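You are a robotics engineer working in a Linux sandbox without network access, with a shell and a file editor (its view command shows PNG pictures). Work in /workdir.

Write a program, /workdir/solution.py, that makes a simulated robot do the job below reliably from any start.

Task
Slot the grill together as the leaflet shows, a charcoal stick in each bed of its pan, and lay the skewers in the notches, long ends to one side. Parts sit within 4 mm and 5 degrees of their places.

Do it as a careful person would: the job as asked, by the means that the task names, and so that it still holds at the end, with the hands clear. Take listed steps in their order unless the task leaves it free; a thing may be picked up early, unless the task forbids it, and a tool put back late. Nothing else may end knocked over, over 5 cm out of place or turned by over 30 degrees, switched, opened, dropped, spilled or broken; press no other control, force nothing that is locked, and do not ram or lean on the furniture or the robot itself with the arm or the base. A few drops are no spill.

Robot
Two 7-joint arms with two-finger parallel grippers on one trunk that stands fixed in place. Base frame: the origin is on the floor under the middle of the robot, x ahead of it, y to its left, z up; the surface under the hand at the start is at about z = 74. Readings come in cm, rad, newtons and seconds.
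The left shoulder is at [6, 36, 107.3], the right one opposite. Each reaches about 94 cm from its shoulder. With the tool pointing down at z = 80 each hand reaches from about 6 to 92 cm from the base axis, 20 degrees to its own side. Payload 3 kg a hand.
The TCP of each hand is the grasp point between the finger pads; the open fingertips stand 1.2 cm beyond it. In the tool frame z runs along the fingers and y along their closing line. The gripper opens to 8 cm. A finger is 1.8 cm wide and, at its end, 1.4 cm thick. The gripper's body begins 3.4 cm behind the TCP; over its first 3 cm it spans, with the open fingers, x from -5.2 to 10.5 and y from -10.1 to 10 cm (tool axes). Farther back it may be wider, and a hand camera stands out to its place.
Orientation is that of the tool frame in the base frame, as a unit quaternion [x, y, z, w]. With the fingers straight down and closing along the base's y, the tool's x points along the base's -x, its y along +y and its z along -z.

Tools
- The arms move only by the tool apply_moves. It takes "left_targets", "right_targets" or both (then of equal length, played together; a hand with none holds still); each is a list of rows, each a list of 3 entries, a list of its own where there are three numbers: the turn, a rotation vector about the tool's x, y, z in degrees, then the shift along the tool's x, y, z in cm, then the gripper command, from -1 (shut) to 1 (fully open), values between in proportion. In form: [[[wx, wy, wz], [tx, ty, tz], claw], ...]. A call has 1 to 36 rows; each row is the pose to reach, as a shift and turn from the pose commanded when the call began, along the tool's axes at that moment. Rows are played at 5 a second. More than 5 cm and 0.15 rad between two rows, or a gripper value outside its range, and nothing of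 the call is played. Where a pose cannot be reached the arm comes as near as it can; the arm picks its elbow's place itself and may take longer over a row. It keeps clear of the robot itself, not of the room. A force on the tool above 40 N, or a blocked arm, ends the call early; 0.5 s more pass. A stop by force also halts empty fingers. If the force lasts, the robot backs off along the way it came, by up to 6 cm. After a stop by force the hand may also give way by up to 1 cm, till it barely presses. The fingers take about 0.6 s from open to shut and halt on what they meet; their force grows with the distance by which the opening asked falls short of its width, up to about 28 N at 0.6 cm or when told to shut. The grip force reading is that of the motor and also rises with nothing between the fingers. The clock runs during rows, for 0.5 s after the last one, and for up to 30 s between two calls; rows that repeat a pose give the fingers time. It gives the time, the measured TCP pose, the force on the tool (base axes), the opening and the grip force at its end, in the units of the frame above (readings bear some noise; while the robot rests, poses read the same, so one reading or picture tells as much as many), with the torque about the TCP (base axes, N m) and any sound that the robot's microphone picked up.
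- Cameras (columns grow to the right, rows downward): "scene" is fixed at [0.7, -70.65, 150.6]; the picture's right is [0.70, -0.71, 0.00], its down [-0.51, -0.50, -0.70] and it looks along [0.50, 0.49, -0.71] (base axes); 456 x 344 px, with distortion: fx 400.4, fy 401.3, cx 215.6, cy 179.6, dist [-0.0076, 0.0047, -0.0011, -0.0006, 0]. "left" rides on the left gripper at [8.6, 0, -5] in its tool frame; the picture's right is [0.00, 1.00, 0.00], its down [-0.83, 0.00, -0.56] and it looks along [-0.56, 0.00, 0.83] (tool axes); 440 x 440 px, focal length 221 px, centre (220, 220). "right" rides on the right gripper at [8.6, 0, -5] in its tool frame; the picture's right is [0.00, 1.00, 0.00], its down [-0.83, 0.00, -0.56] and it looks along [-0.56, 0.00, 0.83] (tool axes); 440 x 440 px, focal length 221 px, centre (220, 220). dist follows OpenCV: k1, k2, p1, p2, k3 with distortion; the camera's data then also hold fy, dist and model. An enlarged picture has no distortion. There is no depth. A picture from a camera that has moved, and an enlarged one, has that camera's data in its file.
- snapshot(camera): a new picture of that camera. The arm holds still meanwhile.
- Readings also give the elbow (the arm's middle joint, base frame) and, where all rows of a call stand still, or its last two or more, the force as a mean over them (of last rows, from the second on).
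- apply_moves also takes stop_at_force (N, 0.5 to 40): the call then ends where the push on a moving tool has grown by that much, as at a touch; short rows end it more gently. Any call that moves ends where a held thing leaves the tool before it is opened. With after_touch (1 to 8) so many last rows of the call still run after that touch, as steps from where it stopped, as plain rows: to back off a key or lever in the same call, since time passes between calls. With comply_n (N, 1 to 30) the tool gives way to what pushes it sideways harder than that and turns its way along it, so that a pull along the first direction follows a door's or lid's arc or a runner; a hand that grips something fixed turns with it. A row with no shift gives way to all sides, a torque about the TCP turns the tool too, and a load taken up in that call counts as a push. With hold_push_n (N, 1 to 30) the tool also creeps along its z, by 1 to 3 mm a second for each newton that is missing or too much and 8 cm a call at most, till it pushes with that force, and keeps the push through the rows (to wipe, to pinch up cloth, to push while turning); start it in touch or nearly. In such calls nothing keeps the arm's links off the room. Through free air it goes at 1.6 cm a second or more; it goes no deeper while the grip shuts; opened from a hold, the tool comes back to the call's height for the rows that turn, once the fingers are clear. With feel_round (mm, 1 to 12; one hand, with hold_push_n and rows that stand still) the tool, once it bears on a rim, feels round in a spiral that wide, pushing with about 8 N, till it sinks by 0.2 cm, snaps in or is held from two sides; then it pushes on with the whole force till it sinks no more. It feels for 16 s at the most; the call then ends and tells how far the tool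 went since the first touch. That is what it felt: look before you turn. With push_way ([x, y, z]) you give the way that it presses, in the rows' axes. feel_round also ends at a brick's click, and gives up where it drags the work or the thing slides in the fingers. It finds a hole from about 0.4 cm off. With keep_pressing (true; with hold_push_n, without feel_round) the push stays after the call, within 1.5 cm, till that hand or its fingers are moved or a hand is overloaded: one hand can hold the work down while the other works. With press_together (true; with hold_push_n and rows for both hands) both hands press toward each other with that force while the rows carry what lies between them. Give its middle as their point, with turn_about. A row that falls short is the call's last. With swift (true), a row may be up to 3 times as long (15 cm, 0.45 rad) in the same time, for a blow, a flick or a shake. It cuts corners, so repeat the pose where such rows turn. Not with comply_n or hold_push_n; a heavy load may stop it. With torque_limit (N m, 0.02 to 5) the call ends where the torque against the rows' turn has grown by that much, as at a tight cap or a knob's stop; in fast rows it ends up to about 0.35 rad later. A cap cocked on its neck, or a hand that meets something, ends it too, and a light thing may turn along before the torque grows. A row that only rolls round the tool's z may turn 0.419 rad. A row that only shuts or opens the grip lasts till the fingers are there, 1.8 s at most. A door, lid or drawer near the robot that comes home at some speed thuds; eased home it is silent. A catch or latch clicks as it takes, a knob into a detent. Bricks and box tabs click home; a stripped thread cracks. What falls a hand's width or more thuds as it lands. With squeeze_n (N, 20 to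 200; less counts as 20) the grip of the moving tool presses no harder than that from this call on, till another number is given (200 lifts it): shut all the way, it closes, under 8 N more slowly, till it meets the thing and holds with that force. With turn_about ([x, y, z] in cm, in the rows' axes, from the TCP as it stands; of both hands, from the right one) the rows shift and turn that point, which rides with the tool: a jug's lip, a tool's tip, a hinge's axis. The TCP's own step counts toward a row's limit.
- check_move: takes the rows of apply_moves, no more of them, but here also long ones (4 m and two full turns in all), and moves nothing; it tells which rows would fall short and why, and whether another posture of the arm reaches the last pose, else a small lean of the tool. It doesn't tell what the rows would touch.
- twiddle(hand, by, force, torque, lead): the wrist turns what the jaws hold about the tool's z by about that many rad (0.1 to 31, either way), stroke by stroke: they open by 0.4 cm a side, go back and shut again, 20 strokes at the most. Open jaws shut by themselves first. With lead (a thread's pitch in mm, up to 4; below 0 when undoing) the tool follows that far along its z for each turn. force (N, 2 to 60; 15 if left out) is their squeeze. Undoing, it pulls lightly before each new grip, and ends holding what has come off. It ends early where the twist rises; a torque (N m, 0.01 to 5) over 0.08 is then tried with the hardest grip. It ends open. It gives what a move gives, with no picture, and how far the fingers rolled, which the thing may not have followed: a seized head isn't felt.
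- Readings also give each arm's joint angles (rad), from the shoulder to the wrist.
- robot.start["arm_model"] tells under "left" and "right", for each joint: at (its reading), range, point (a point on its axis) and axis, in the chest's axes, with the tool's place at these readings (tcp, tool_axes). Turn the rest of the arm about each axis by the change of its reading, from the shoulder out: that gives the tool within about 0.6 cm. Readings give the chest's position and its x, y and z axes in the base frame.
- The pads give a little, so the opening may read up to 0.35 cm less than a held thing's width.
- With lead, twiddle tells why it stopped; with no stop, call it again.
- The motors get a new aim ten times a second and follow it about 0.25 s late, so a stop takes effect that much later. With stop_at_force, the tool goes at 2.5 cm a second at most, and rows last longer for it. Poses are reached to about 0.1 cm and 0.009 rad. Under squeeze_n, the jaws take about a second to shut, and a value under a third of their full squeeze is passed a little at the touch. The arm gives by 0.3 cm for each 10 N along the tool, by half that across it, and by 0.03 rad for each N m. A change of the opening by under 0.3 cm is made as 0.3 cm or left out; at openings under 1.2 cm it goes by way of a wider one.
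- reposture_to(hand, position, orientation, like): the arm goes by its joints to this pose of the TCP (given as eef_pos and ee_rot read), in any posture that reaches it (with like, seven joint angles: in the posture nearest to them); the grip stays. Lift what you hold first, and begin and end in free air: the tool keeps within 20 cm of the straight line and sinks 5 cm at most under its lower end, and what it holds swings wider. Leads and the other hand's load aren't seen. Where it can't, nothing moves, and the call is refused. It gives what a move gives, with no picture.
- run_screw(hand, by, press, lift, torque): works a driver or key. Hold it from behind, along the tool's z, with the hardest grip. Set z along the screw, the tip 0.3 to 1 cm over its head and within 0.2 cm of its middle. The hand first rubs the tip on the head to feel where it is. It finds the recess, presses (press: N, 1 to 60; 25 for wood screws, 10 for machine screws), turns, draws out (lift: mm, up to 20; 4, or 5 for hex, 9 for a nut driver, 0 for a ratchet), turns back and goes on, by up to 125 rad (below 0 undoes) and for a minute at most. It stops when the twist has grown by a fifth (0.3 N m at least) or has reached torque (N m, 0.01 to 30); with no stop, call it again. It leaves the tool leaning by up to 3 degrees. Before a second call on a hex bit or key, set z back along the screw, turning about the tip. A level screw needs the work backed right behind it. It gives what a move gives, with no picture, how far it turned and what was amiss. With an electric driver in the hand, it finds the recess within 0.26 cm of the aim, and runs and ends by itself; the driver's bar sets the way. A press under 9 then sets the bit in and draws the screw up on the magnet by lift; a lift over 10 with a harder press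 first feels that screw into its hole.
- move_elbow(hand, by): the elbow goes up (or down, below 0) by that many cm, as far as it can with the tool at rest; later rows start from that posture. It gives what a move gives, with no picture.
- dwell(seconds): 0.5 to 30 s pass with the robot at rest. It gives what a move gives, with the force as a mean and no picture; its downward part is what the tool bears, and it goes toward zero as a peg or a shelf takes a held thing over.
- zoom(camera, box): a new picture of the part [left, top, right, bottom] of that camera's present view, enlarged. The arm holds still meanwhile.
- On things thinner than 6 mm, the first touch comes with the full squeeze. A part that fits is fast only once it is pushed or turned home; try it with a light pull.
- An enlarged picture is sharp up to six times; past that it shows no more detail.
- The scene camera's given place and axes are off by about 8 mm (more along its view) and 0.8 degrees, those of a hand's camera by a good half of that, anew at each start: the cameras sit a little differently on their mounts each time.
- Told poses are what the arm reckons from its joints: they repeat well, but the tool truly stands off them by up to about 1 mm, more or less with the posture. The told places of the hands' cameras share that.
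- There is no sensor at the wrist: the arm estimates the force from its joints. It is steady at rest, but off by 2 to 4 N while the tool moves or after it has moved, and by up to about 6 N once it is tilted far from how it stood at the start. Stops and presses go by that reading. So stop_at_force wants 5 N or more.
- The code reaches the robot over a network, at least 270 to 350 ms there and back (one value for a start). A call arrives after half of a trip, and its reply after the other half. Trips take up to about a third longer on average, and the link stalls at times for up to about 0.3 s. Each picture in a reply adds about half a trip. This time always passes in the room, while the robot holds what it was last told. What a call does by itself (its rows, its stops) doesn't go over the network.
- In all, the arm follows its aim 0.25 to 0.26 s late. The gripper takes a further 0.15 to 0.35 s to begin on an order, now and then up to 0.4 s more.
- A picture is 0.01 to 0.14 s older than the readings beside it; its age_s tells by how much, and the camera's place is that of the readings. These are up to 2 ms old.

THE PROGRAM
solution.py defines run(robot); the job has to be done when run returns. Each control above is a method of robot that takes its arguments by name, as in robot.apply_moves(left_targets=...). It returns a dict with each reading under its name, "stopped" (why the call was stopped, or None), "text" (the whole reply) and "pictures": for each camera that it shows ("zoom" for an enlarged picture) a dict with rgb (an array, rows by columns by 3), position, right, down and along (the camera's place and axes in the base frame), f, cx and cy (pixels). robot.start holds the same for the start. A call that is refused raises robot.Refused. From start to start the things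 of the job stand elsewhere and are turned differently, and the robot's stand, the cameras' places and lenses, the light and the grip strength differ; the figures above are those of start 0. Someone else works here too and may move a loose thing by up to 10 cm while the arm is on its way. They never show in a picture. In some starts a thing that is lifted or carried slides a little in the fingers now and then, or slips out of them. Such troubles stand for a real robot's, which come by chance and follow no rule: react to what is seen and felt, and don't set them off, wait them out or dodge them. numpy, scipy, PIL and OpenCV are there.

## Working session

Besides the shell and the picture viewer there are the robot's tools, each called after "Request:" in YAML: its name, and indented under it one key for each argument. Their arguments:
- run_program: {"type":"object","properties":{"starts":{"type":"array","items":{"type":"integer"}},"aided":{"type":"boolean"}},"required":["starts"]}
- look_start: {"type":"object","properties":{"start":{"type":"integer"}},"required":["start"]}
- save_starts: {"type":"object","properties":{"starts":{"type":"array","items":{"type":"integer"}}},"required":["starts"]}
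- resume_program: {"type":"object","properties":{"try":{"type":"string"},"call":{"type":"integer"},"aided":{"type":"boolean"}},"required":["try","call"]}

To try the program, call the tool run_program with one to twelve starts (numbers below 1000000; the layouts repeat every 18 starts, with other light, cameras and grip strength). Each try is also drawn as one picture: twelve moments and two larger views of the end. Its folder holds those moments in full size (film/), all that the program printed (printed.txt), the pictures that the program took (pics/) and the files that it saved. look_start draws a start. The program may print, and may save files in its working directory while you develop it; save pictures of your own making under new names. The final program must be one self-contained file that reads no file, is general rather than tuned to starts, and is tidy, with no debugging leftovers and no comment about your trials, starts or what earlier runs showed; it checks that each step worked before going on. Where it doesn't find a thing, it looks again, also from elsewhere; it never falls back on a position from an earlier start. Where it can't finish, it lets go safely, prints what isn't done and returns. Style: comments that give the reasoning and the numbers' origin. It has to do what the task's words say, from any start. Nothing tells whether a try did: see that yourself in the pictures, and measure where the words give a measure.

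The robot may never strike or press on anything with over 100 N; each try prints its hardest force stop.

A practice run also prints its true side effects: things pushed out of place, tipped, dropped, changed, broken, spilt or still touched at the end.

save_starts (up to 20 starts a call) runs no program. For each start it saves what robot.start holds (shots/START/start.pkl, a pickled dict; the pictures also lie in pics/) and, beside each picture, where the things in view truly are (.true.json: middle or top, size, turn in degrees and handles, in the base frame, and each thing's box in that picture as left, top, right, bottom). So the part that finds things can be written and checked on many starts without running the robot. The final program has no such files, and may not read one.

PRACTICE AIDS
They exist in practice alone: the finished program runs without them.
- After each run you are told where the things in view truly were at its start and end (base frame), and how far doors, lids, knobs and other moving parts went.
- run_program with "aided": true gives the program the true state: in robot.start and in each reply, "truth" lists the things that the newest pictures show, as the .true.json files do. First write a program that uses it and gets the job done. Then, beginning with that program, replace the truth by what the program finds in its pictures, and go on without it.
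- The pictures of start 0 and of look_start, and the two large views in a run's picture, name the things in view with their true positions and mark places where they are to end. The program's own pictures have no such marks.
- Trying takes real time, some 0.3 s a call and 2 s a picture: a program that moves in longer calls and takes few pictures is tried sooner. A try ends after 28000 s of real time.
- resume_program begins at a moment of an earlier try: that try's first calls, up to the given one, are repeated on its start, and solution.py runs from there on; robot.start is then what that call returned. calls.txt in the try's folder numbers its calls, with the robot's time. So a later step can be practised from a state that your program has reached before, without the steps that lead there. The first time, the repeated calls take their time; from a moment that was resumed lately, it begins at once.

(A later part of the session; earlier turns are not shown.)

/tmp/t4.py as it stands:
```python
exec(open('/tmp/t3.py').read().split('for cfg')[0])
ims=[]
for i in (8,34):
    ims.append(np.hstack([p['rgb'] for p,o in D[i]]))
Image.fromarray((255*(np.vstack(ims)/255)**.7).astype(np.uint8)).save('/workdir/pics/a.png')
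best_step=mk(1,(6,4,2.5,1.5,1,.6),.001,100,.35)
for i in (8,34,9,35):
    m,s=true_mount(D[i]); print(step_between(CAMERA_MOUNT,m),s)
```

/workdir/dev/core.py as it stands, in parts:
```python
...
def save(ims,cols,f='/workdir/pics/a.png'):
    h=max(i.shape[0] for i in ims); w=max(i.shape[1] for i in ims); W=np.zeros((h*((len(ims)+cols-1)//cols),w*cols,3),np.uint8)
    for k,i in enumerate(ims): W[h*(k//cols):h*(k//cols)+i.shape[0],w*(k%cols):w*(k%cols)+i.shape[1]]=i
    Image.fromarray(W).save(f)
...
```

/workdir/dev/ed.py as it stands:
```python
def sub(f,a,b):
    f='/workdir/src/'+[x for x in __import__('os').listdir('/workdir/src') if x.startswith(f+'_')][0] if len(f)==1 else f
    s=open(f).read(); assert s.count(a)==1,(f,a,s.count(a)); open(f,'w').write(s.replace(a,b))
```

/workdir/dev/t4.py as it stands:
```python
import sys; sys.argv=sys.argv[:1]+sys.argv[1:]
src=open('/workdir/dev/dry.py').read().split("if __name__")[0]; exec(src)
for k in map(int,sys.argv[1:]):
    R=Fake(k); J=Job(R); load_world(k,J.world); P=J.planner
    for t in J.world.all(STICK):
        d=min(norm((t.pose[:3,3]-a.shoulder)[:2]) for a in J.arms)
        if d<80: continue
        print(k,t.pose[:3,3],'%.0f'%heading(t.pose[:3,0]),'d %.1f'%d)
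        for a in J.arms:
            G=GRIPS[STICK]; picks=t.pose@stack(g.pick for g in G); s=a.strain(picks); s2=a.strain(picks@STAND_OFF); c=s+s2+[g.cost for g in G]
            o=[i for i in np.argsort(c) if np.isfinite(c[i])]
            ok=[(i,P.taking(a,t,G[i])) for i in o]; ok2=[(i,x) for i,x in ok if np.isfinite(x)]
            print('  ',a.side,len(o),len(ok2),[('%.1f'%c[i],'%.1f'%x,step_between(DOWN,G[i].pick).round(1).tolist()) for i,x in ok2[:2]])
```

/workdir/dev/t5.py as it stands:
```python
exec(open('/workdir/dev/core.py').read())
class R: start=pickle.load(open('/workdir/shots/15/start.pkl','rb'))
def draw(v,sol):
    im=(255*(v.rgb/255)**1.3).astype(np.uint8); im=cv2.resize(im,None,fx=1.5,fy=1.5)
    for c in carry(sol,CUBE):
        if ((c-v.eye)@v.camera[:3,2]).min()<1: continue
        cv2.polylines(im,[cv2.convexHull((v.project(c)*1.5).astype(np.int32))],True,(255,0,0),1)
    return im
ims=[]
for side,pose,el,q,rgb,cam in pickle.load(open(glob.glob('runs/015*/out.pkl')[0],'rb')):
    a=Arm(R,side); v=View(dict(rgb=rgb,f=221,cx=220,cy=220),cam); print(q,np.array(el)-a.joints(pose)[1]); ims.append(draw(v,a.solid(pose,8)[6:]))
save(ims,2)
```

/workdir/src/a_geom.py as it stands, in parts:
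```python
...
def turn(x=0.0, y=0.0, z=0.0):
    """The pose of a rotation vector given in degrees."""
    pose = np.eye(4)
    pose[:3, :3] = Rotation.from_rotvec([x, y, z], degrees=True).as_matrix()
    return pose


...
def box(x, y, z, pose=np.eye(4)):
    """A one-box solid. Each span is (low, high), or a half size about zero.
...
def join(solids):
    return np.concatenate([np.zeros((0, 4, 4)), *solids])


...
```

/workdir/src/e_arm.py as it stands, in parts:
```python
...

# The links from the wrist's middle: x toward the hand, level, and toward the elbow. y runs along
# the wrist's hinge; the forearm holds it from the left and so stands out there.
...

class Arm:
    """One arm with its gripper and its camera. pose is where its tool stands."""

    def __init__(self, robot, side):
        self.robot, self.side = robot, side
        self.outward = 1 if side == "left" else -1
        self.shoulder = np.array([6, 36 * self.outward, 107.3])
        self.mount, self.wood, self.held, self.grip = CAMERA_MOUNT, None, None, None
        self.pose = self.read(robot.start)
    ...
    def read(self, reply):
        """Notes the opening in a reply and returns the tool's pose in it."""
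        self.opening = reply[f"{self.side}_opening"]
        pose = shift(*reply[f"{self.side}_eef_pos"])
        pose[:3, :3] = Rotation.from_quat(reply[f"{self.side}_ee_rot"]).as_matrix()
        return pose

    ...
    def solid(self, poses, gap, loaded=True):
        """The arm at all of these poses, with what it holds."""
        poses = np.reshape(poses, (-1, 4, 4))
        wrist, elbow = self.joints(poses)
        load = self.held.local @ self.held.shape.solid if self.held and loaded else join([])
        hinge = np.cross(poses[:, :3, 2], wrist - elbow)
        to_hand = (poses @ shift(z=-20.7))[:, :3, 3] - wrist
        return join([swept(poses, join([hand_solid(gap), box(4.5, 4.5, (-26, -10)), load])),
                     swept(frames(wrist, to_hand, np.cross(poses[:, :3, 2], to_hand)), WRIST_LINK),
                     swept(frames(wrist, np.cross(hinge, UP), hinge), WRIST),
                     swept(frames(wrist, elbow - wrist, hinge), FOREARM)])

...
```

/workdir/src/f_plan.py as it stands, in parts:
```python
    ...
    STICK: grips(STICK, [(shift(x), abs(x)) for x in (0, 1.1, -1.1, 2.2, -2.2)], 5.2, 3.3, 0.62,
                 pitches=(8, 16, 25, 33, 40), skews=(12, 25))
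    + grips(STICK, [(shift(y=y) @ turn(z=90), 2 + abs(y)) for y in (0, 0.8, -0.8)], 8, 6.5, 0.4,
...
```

Request:
run_program:
  starts: [15]
  aided: true

```text
start 15: the program ran to its end; ended at 75 s after 20 calls; force stops 0; side effects: none; picture: runs/015_start15/film.png
truly, at the start (base frame, cm): grill base middle [73.3, 1.8, 76.0], turned -94.0 degrees; grill end plate middle [67.6, 25.9, 79.8], turned -94.0 degrees; notched side plate middle [68.2, 33.9, 78.6], turned -4.0 degrees; grill end plate middle [67.3, 21.9, 79.8], turned -94.0 degrees; notched side plate middle [67.9, 29.9, 78.6], turned -4.0 degrees; charcoal pan middle [55.7, 0.4, 75.2], turned -106.0 degrees; charcoal stick middle [58.2, 43.8, 75.5], turned 65.0 degrees; charcoal stick middle [92.6, 18.0, 75.5], turned 123.0 degrees; charcoal stick middle [93.6, 36.2, 75.5], turned 133.0 degrees; charcoal stick middle [88.3, 47.8, 75.5], turned -2.0 degrees; pork skewer middle [54.9, -31.6, 76.1], turned -2.0 degrees; pork skewer middle [59.2, -31.7, 76.1], turned -2.0 degrees; pork skewer middle [63.5, -31.9, 76.1], turned -2.0 degrees; pork skewer middle [67.8, -32.0, 76.1], turned -2.0 degrees; pork skewer middle [72.1, -32.1, 76.1], turned -2.0 degrees; pork skewer middle [76.4, -32.3, 76.1], turned -2.0 degrees
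truly, at the end (base frame, cm): grill base middle [73.3, 1.8, 76.0], turned -94.0 degrees; grill end plate middle [67.6, 25.9, 79.8], turned -94.0 degrees; notched side plate middle [68.2, 33.9, 78.6], turned -4.0 degrees; grill end plate middle [67.3, 21.9, 79.8], turned -94.0 degrees; notched side plate middle [67.9, 29.9, 78.6], turned -4.0 degrees; charcoal pan middle [55.7, 0.4, 75.2], turned -106.0 degrees; charcoal stick middle [58.2, 43.8, 75.5], turned 65.0 degrees; charcoal stick middle [92.6, 18.0, 75.5], turned 123.0 degrees; charcoal stick middle [93.6, 36.2, 75.5], turned 133.0 degrees; charcoal stick middle [88.3, 47.8, 75.5], turned -2.0 degrees; pork skewer middle [54.9, -31.6, 76.1], turned -2.0 degrees; pork skewer middle [59.2, -31.7, 76.1], turned -2.0 degrees; pork skewer middle [63.5, -31.9, 76.1], turned -2.0 degrees; pork skewer middle [67.8, -32.0, 76.1], turned -2.0 degrees; pork skewer middle [72.1, -32.1, 76.1], turned -2.0 degrees; pork skewer middle [76.4, -32.3, 76.1], turned -2.0 degrees
```

```bash
cd /workdir && python dev/t5.py
```

```text
[0.323, 0.703, -0.197, 1.337, 0.028, 0.545, 0.188] [-0.4  -1.89 -0.07]
[0.323, 0.703, -0.197, 1.337, 0.028, 0.545, 0.188] [-0.39 -1.89 -0.08]
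[0.29, 0.698, -0.152, 1.339, -0.028, 0.543, 0.216] [-0.31  1.38 -0.06]
[0.29, 0.698, -0.152, 1.339, -0.028, 0.543, 0.216] [-0.31  1.38 -0.06]
```

View /workdir/pics/a.png

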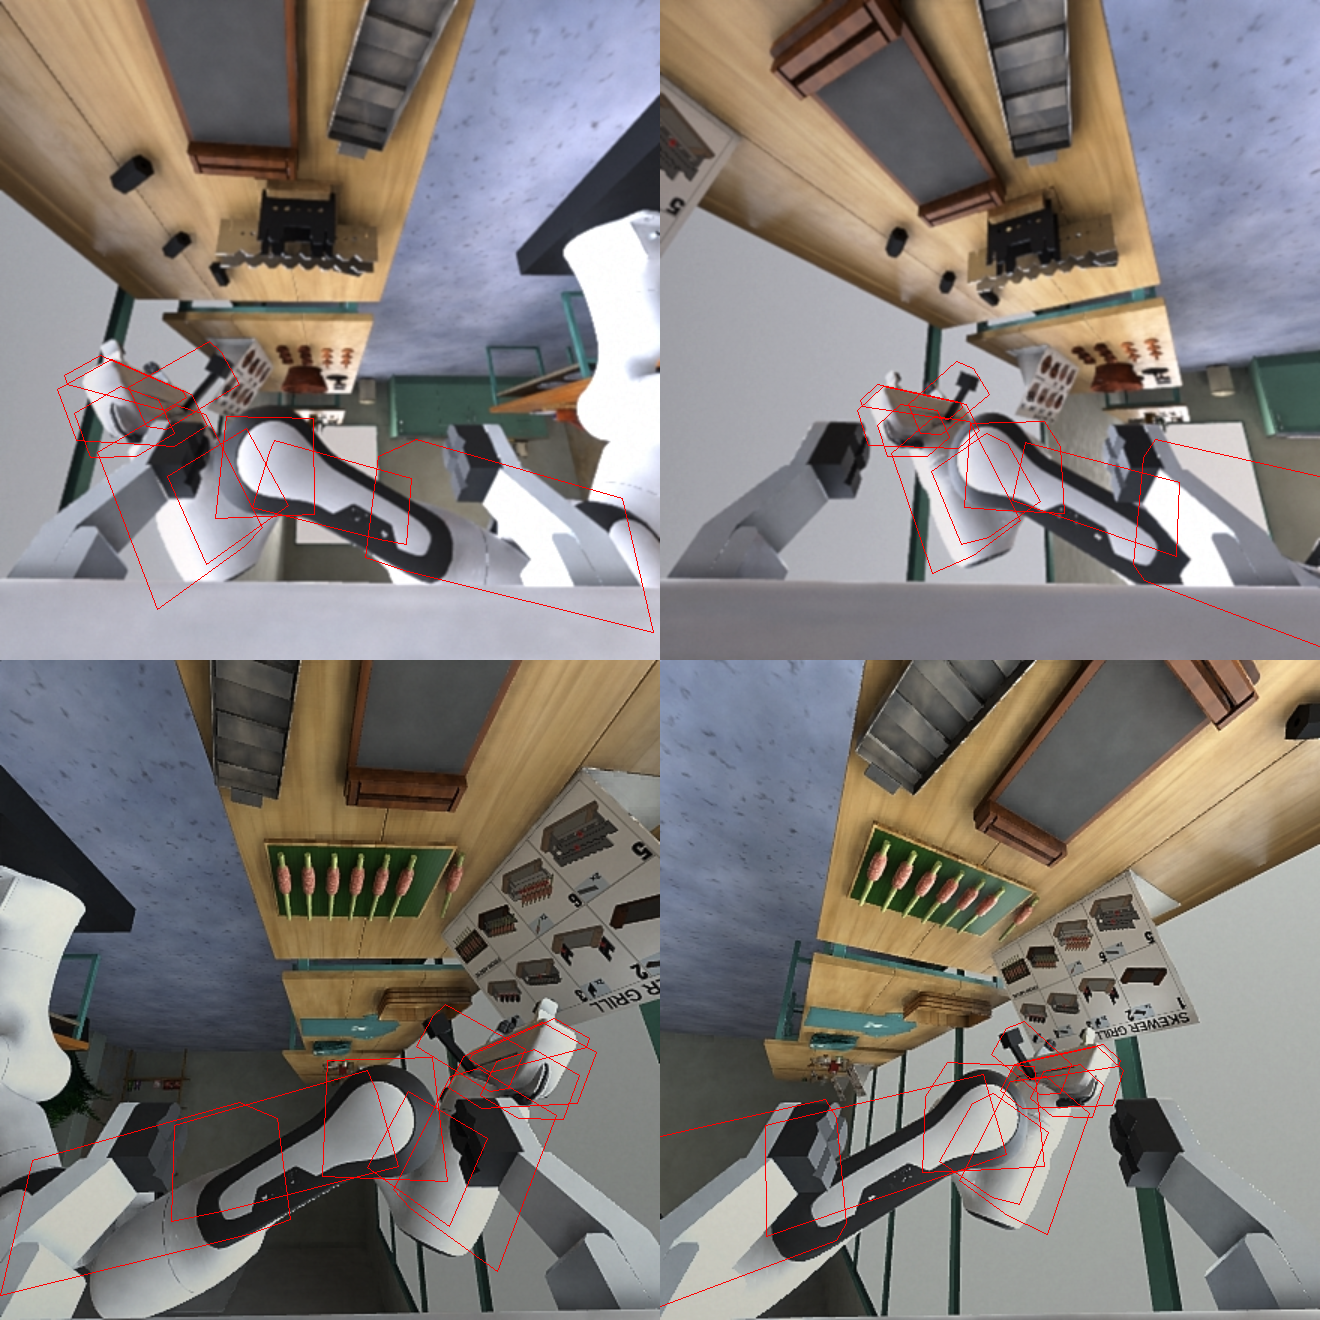

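```bash
cd /workdir && python - <<'E'
exec(open('/workdir/dev/ed.py').read())
s=open('src/e_arm.py').read()
a=s.index('# The links from'); b=s.index('class Arm:')
s=s[:a]+'''# The left arm's links from its wrist's middle, with x toward the hand, level, and toward the
# elbow. y runs inward along the wrist's hinge, to the side from which the forearm holds it.
WRIST_LINK = box((0, 9), 4.6, 4.6)
WRIST = box(5, (-4.8, 13), 5)
FOREARM = join([box((0, 24), (3, 13), 4.5, turn(y=-12)), box((22, 44), 6, (-11, 6), turn(y=-12))])


'''+s[b:]
open('src/e_arm.py','w').write(s)
sub('e','''hinge), WRIST),''','''hinge), mirror @ WRIST),''')
sub('e','''hinge), FOREARM)])''','''hinge), mirror @ FOREARM)])''')
sub('e','''        to_hand = (poses''','''        mirror = np.diag([1, self.outward, 1, 1])
        to_hand = (poses''')
sub('f','pitches=(8, 16, 25, 33, 40), skews=(12, 25))','pitches=(8, 16, 23, 28, 33, 40), skews=(12, 25, 35))')
E
python dev/t5.py >/dev/null; python - <<'E'
from PIL import Image
im=Image.open('/workdir/pics/a.png'); W=Image.new('RGB',(1320,700)); W.paste(im.crop((0,310,1320,660)),(0,0)); W.paste(im.crop((0,970,1320,1320)),(0,350)); W.resize((990,525)).save('/workdir/pics/a.png')
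E
python dev/t4.py 1 6 15 16 | cut -c1-150
```

```text
1 [86.26  5.58 75.48] 43 d 85.8
   left 62 22 [('9.4', '0.0', [1.5, 0.1, -0.5, 57.7, 6.1, -158.4]), ('9.5', '0.5', [0.3, 0.1, -0.5, 44.2, 9.8, -149.3])]
   right 7 2 [('10.6', '0.7', [2.6, 0.1, -0.5, 57.7, 6.1, -158.4]), ('13.1', '1.0', [2.6, 0.2, -0.5, 53.4, 11.8, -146.7])]
6 [83.14  4.53 75.49] 133 d 83.3
   left 200 61 [('5.4', '0.0', [-0.2, 0.0, -0.6, 1.7, 15.9, -11.9]), ('6.3', '2.1', [0.9, 0.0, -0.6, 23.4, -2.5, 166.5])]
   right 9 0 []
6 [89.09 25.37 75.5 ] 88 d 83.8
   left 46 22 [('4.5', '0.0', [-0.0, 0.1, -0.4, 15.7, 15.7, -89.0]), ('4.5', '0.0', [-0.0, 0.1, -0.4, 15.7, -15.7, 89.0])]
   right 0 0 []
15 [92.41 18.17 75.48] -147 d 88.2
   left 30 3 [('9.6', '0.6', [-2.5, -0.1, -0.5, -3.5, 32.9, 11.7]), ('11.5', '0.1', [-2.5, -0.1, -0.5, -6.1, 27.6, 24.5])]
   right 0 0 []
15 [88.13 47.87 75.49] 88 d 83.0
   left 103 46 [('4.4', '0.0', [-0.0, 0.9, -0.4, 7.9, -7.9, 89.8]), ('4.5', '0.0', [-0.0, 0.1, -0.4, 15.7, -15.7, 89.0])]
   right 0 0 []
15 [93.33 36.24 75.5 ] 43 d 87.3
   left 58 1 [('12.5', '1.5', [2.4, 0.1, -0.6, 29.0, 9.1, -142.5])]
   right 0 0 []
16 [85.84  3.4  75.49] 176 d 86.2
   left 141 27 [('3.8', '0.0', [-0.3, 0.0, -0.5, 0.0, 28.0, 0.0]), ('4.1', '0.1', [-0.3, 0.0, -0.5, 0.0, 33.0, 0.0])]
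   right 24 0 []
```

View /workdir/pics/a.png

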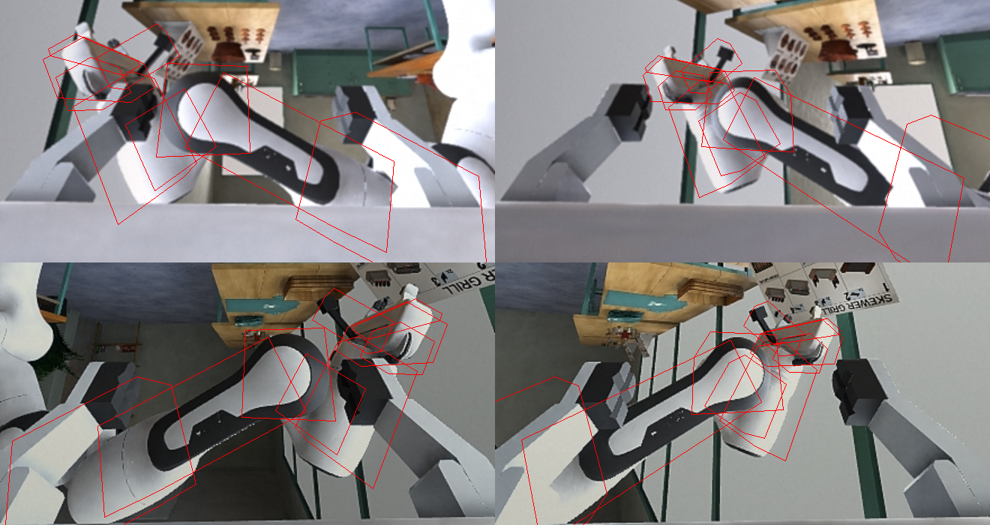

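```bash
cd /workdir; wc -l src/*.py dev/*.py dev/*.sh; cat src/a_geom.py src/b_shapes.py
```

```text
   183 src/a_geom.py
   160 src/b_shapes.py
   267 src/c_view.py
   173 src/d_world.py
   167 src/e_arm.py
   278 src/f_plan.py
   251 src/g_job.py
    73 dev/ba.py
    42 dev/cam.py
    10 dev/chk.py
    77 dev/core.py
    43 dev/dry.py
     3 dev/ed.py
    71 dev/edg.py
    16 dev/fing0.py
    92 dev/fitall.py
    51 dev/fitbase.py
    29 dev/lib0.py
    33 dev/lib1.py
     8 dev/mont.py
    16 dev/o1.py
    20 dev/o2.py
     9 dev/pan1.py
    26 dev/pan2.py
    26 dev/par.py
     7 dev/refit.py
    14 dev/replay.py
    11 dev/show.py
    22 dev/stock.py
    13 dev/sv.py
    13 dev/t1.py
    11 dev/t2.py
     6 dev/t3.py
    13 dev/t4.py
    12 dev/t5.py
    11 dev/tab.py
    68 dev/wrap.py
     5 dev/build.sh
     4 dev/lg.sh
  2334 total
"""Builds the skewer grill of the leaflet: end plates, pan, charcoal, side plates, skewers.

Lengths are in cm and poses are 4x4 matrices in the base frame. The parts' sizes were measured
in calibrated close-ups of the hand cameras; the robot's figures come from its description.
"""
import itertools
from collections import namedtuple

import cv2
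import numpy as np
from numpy.linalg import inv, norm
from scipy.ndimage import gaussian_filter1d, grey_dilation
from scipy.spatial.transform import Rotation

TABLE = 74.0
UP = np.array([0.0, 0.0, 1.0])
# The tool with its fingers straight down; its camera then looks ahead along x.
DOWN = np.diag([-1.0, 1, -1, 1])


class Trouble(Exception):
    """A step did not work out."""


# ---------------------------------------------------------------- geometry

def shift(x=0.0, y=0.0, z=0.0):
    pose = np.eye(4)
    pose[:3, 3] = x, y, z
    return pose


def turn(x=0.0, y=0.0, z=0.0):
    """The pose of a rotation vector given in degrees."""
    pose = np.eye(4)
    pose[:3, :3] = Rotation.from_rotvec([x, y, z], degrees=True).as_matrix()
    return pose


def steps_to_poses(steps):
    """Poses of steps (x, y, z, then a rotation vector in degrees), one or many."""
    steps = np.asarray(steps, float)
    poses = np.zeros(steps.shape[:-1] + (4, 4))
    poses[..., :3, :3] = Rotation.from_rotvec(steps[..., 3:], degrees=True).as_matrix()
    poses[..., :3, 3] = steps[..., :3]
    poses[..., 3, 3] = 1
    return poses


def spin(degrees):
    """Turns about z, one or many."""
    return steps_to_poses(np.multiply.outer(degrees, np.eye(6)[5]))


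def step_between(start, end):
    """The step, in the axes of start, that leads to end."""
    change = inv(start) @ end
    return np.r_[change[:3, 3], Rotation.from_matrix(change[:3, :3]).as_rotvec(degrees=True)]


def close(first, second, distance, angle):
    step = step_between(first, second)
    return norm(step[:3]) <= distance and norm(step[3:]) <= angle


def carry(pose, points):
    """Points of a frame (or of many frames), as the outer frame has them."""
    return points @ np.swapaxes(pose[..., :3, :3], -1, -2) + pose[..., None, :3, 3]


def unit(vectors):
    return vectors / np.maximum(norm(vectors, axis=-1, keepdims=True), 1e-9)


def dot(first, second):
    return (first * second).sum(-1)


def heading(vectors):
    return np.degrees(np.arctan2(vectors[..., 1], vectors[..., 0]))


def lattice(xs, ys, zs):
    return np.array(list(itertools.product(*map(np.atleast_1d, (xs, ys, zs)))), float)


CUBE = lattice((-1, 1), (-1, 1), (-1, 1))


def box(x, y, z, pose=np.eye(4)):
    """A one-box solid. Each span is (low, high), or a half size about zero.

    A solid is an array of boxes, each the matrix that maps the cube of +-1 onto it, so that
    pose @ solid moves it.
    """
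    spans = np.array([span if np.ndim(span) else (-span, span) for span in (x, y, z)], float)
    return (pose @ shift(*spans.mean(1)) @ np.diag([*np.ptp(spans, axis=1) / 2, 1]))[None]


def frames(origins, along, across):
    """Poses with their x along and their y across, which are square to each other."""
    x, y = unit(along), unit(across)
    poses = np.tile(np.eye(4), (len(origins), 1, 1))
    poses[:, :3] = np.stack([x, y, np.cross(x, y), origins], -1)
    return poses


def join(solids):
    return np.concatenate([np.zeros((0, 4, 4)), *solids])


def stack(poses):
    return np.reshape(list(poses), (-1, 4, 4))


def swept(poses, solid):
    """The solid at all of these poses."""
    return join(poses[:, None] @ solid)


def clearance(first, second):
    """The gap between two solids by separating axes: never more than the true one."""
    apart = first[:, None, :3, 3] - second[None, :, :3, 3]
    radius = [norm(solid[:, :3, :3], axis=(1, 2)) for solid in (first, second)]
    i, j = np.nonzero(norm(apart, axis=2) < radius[0][:, None] + radius[1] + 5)
    if not len(i):
        return 5.0
    a, b = first[i, :3, :3].swapaxes(1, 2), second[j, :3, :3].swapaxes(1, 2)
    sides = np.concatenate([a, b], 1)
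    axes = unit(np.concatenate([sides, np.cross(a[:, :, None], b[:, None]).reshape(-1, 9, 3)], 1))
    gaps = abs(axes @ apart[i, j, :, None])[..., 0] - abs(axes @ sides.swapaxes(1, 2)).sum(2)
    return min(5.0, np.where(norm(axes, axis=2) > 0.5, gaps, -np.inf).max(1).min())


def hidden(points, eye, solid):
    """Which points have a box of the solid between them and the eye."""
    if not len(points):
        return np.zeros(0, bool)
    # Only boxes near the cone from the eye round the points can hide any.
    middle, offsets = points.mean(0), solid[:, :3, 3] - eye
    ahead = np.clip(offsets @ (middle - eye) / np.sum((middle - eye) ** 2), 0, 1)[:, None]
    beside = norm(offsets - ahead * (middle - eye), axis=1) - norm(solid[:, :3, :3], axis=(1, 2))
    solid = solid[beside < ahead[:, 0] * norm(points - middle, axis=1).max() + 2]
    into = inv(solid)
    start = carry(into, points)
    way = carry(into, eye[None]) - start
    way[abs(way) < 1e-9] = 1e-9
    # The boxes are shrunk by 0.6 mm, so that they do not hide their own edges.
    size = np.maximum(1 - 0.06 / norm(solid[:, :3, :3], axis=1), 0.2)[:, None]
    low, high = (-size - start) / way, (size - start) / way
    enter, leave = np.minimum(low, high).max(2), np.maximum(low, high).min(2)
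    return (np.maximum(enter, 0) < np.minimum(leave, 1)).any(0)


def edge(start, end, faces=(UP, UP), crease=True, spacing=0.3):
    """Samples of an edge: point, direction, the normals of its two faces, and whether it shows
    when both of these face the camera (on black things only the outline does)."""
    start, end = np.array(start, float), np.array(end, float)
    count = max(1, round(norm(end - start) / spacing))
    points = start + ((np.arange(count) + 0.5) / count)[:, None] * (end - start)
    rest = np.r_[unit(end - start), faces[0], faces[1], crease]
    return np.hstack([points, np.tile(rest, (count, 1))])


def carry_edges(pose, edges):
    moved = edges.copy()
    moved[:, :12] = (edges[:, :12].reshape(-1, 4, 3) @ pose[:3, :3].T).reshape(-1, 12)
    moved[:, :3] += pose[:3, 3]
    return moved


def prism(outline, low, high, pose, crease=False, spacing=0.3):
    """The edges of an anticlockwise outline in the xy plane of pose, drawn out along its z."""
    corners = np.c_[outline, np.zeros(len(outline))]
    following = np.roll(corners, -1, 0)
    normals = unit(np.cross(following - corners, UP))
    edges = []
    for k, (a, b) in enumerate(zip(corners, following)):
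        edges += [edge(a + z * UP, b + z * UP, (normals[k], side * UP), crease, spacing)
                  for z, side in ((low, -1), (high, 1))]
        if np.cross(normals[k - 1], normals[k])[2] > 0:
            edges.append(edge(a + low * UP, a + high * UP, normals[[k - 1, k]], crease, spacing))
    return carry_edges(pose, np.vstack(edges))


# ---------------------------------------------------------------- shapes

class Shape:
    """What a kind of thing is like, in its own frame (x along its length, z up).

    solid serves for collisions and for what it hides, edges for fitting, and patches for finding
    it: (colour, weight, points), the colour being expected there or, under a weight below zero,
    not expected. The first patch has the colour by which the thing is looked for. A round thing
    has a core, inside its surface, for what it hides of itself.
    """

    def __init__(self, name, solid, edges=np.zeros((0, 13)), patches=(), core=None):
        self.name, self.solid, self.edges, self.patches = name, solid, edges, patches
        self.core = solid if core is None else core
        self.corners = carry(solid, CUBE).reshape(-1, 3)
        self.rest = -self.corners[:, 2].min()


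def both(*values):
    return [side * value for value in values for side in (1, -1)]


def mirrored(half):
    """A closed outline from its right half, which runs from the bottom to the top."""
    return np.array(half + [(-x, z) for x, z in half[::-1]], float)


def fourfold(lines):
    """Level edges seen from above, each with its mirror images in x and y."""
    return np.vstack([edge(*(np.array(line) * [x, y, 1])) for line in lines
                      for x in (1, -1) for y in (1, -1)])


def lathe(profile, sides=16):
    """The edges of a body turned about x, from its profile of (x, radius)."""
    def round_x(x, radius, k):
        angle = 2 * np.pi * k / sides
        return np.array([x, radius * np.cos(angle), radius * np.sin(angle)])

    slopes = [(r0 - r1, x1 - x0) for (x0, r0), (x1, r1) in itertools.pairwise(profile)]
    normals = unit(np.array([(-1, 0), *slopes, (1, 0)]))
    edges = []
    for k, (n, point) in itertools.product(range(sides), enumerate(profile)):
        edges.append(edge(round_x(*point, k), round_x(*point, k + 1),
                          [round_x(*normal, k + 0.5) for normal in normals[n:n + 2]], False))
        if n:
            edges.append(edge(round_x(*profile[n - 1], k), round_x(*point, k),
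                              [round_x(*normals[n], k + half) for half in both(0.5)], False))
    return np.vstack(edges)


SLOTS = both(12.5)
SLITS = both(4.5)
BEDS = both(2.8, 8.4)
NOTCHES = 3.4 * np.arange(-3, 4)
UPRIGHT = turn(x=90)

BASE = Shape(
    "base",
    join([box(15, 7.5, (0, 1.6))] + [box(1.8, 7.2, (1.6, 4), shift(x)) for x in SLOTS]),
    fourfold([((0, y, 1.63), (9.6, y, 1.63)) for y in (6.5, 7.39)]
             + [((10.54, 0, 1.65), (10.54, 6, 1.65))]
             + [((x, 0, 4), (x, 5.5, 4)) for x in (10.92, 12.09, 12.9, 14.04)]
             + [((11.2, y, 4), (13.8, y, 4)) for y in (6.32, 7.04)]
             + [((x, 5.87, 4), (x + 0.7, 5.87, 4)) for x in (11.1, 13.1)]),
    [("brown", 1, lattice(both(11.5, 13.5), np.arange(-6, 7, 2), 4)),
     ("grey", 1, lattice(np.arange(-8, 9, 4), (-5.5, 0, 5.5), 1.6))])

END_PLATE = Shape(
    "end plate",
    join([box(6, 0.15, (0, 7))] + [box(1.95, 0.15, (7, 10), shift(x)) for x in both(4.05)]),
    prism(mirrored([(6, 0), (6, 10), (5.08, 10), (4.69, 9.2), (4.69, 7.5), (4.31, 7.5), (4.31, 9.2),
                    (3.92, 10), (2.68, 10), (2.05, 8.5), (2.05, 7)]), -0.15, 0.15, UPRIGHT),
    [("black", 1, np.vstack([lattice(both(1.8, 5.3), 0, (3, 4.8, 6.3)), lattice(both(3.3), 0, (7.5, 9))])),
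     ("black", -0.5, np.vstack([lattice(both(7.2), 0, (3, 6, 9)), lattice(both(3.5), 0, 11.5)]))])

SIDE_PLATE = Shape(
    "side plate",
    box(14.5, 0.15, (0, 7.6)),
    prism(mirrored([(11.92, 0), (12.31, 0.8), (12.31, 2.5), (12.69, 2.5), (12.69, 0.8), (13.08, 0),
                    (14.5, 0), (14.5, 7.6)]
                   + [(x + dx, z) for x in NOTCHES[:3:-1] for dx, z in ((1.2, 7.6), (0, 6.4), (-1.2, 7.6))]
                   + [(1.2, 7.6), (0.01, 6.4)]), -0.15, 0.15, UPRIGHT, crease=True),
    [("grey", 1, lattice(both(1.7, 5.1, 8.5, 12, 13, 14), 0, 7.6)),
     ("grey", -0.5, lattice(both(1.7, 5.1, 8.5, 12, 13, 14), both(0.8), 7.6))])

PAN = Shape(
    "pan",
    join([box(12, 4, (0, 0.4))]
         + [box(12, 0.15, (0, 2.4), shift(y=y)) for y in both(3.85)]
         + [box(0.15, 4, (0, 2.4), shift(x)) for x in both(11.85)]
         + [box(0.9, 2, (2.1, 2.4), shift(x)) for x in both(12.9)]
         + [box(1.1, 3.6, (0.4, 1.1), shift(x)) for x in (0, *both(5.6, 10.9))]),
    fourfold([((x, 0, 1.11), (x, 3.4, 1.11)) for x in (1.11, 4.49, 6.7, 10.09)]
             + [((x, 3.62, 1.11), (x + length, 3.62, 1.11)) for x, length in ((0, 1), (4.6, 2), (10.2, 1))]
             + [((0, y, 2.39), (11.4, y, 2.39)) for y in (3.84, 3.99)]
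             + [((11.8, 0, 2.39), (11.8, 3.4, 2.39)), ((12, 2.2, 2.39), (12, 3.4, 2.39)),
                ((13.79, 0, 2.41), (13.79, 2, 2.41)), ((12.2, 2, 2.41), (13.8, 2, 2.41))]),
    [("grey", 1, np.vstack([lattice(both(0.3, 5.6, 10.8), (-3, 0, 3), 1.2),
                            lattice(both(13), both(1.2), 2.4)])),
     ("grey", -0.7, np.vstack([lattice(both(3, 9), both(5.6), 1.2), lattice(both(15), both(1), 2.4)]))])

# A charcoal stick is a hexagonal prism that lies on a flat; its frame is at its middle.
STICK = Shape(
    "charcoal stick",
    join([box(3.3, 0.866, 1.5, turn(x=angle)) for angle in (0, 60, 120)]),
    prism(1.72 * np.array([(np.sin(a), -np.cos(a)) for a in np.arange(6) * np.pi / 3]), -3.29, 3.29,
          turn(y=90)),
    [("black", 1, lattice(both(0.9, 2.7), both(0.9), 0)),
     ("black", -0.7, np.vstack([lattice(both(0.9, 2.7), both(3), 0),
                                lattice(both(4.8), both(0.8), 0)]))])

# A skewer's frame is at the middle of the meat, with x toward the long end.
SKEWER = Shape(
    "skewer",
    join([box((-6.2, 12.5), 0.42, 0.42), box(3.3, 1.05, 1.05)]),
    lathe([(-6.22, 0.46), (-3.62, 0.46), (-2.66, 0.99), (-1.2, 1.06), (1.2, 1.06), (2.66, 0.99),
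           (3.62, 0.46), (12.51, 0.39)]),
    [("meat", 1, lattice(both(0.9, 2.6), both(0.45), 0)),
     ("stalk", 1, lattice([-5.6, -4.4, *np.linspace(4.4, 11.9, 6)], 0, 0)),
     ("meat", -0.3, lattice(both(1.3), both(1.8), 0))],
    core=box(3, 0.68, 0.68))

HOLDER = Shape("plate holder", join([box(7, 8.2, (0, 0.8)), box(5.1, 8.2, (0, 2.5))]))
# The plates stand 4 cm apart on the holder's floor, the end plates side by side.
HOLDER_PLACES = [(shape, shift(0, y, 0.8)) for shape, y in
                 ((END_PLATE, -6), (END_PLATE, -2), (SIDE_PLATE, 2), (SIDE_PLATE, 6))]

TRAY = Shape(
    "skewer board",
    box(15.5, 10.4, (0, 1)),
    fourfold([((0, 10, 1), (15, 10, 1)), ((15.1, 0, 1), (15.1, 10, 1))]),
    [("green", 1, np.vstack([lattice(both(2.1, 6.4, 10.7), both(3, 9.2), 1), lattice(both(14.4), both(3, 9.2), 1)])),
     ("green", -1, np.vstack([lattice(both(4, 12), both(11), 1), lattice(both(16.2), both(3, 8), 1)]))])

# The leaflet is an A3 tent card that leans back by 25 degrees; its frame is at its front foot.
LEAFLET_FACE = turn(x=-25)
LEAFLET = Shape(
    "leaflet",
    join([box(21.2, (0, 0.3), (0, 30), LEAFLET_FACE), box(21.2, (0, 19), (0, 0.2)),
          box(21.2, (8, 19), (0, 17))]),
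    carry_edges(LEAFLET_FACE, np.vstack(
        [edge(a, b, [(0, -1, 0)] * 2, spacing=0.6) for a, b in
         (((-21, 0, 0.1), (21, 0, 0.1)), ((21, 0, 0), (21, 0, 29)), ((-21, 0, 0), (-21, 0, 29)))])),
    [("white", 1, carry(LEAFLET_FACE, np.vstack([lattice(np.linspace(-20, 20, 9), 0, 1.2),
                                                 lattice(both(20.2, 10.3), 0, (6, 11))]))),
     ("wood", 0.7, lattice(np.linspace(-20, 20, 9), -1.2, 0)),
     ("wood", 0.7, lattice(both(22.5, 25), (1, 3, 5), 0))])


def hand_solid(opening):
    """The gripper in its tool frame: fingertips, shafts, palm, and the two boxes on its sides."""
    half = opening / 2
    fingers = [box(1.1, np.sort(side * (half + np.array(y))), z) for side in (1, -1)
               for y, z in (((0, 1.32), (-0.65, 1.2)), ((0.6, 1.9), (-1.45, -0.65)),
                            ((1.1, 2.4), (-3.4, -1.45)))]
    return join(fingers + [box(1.8, 10.1, (-4.4, -3.35)), box(2.7, 10.2, (-10, -4.4)),
                           box((-5.3, 0), 4.5, (-10, -4.6)), box((0, 10.6), 2.5, (-9.5, -4.2))])
```

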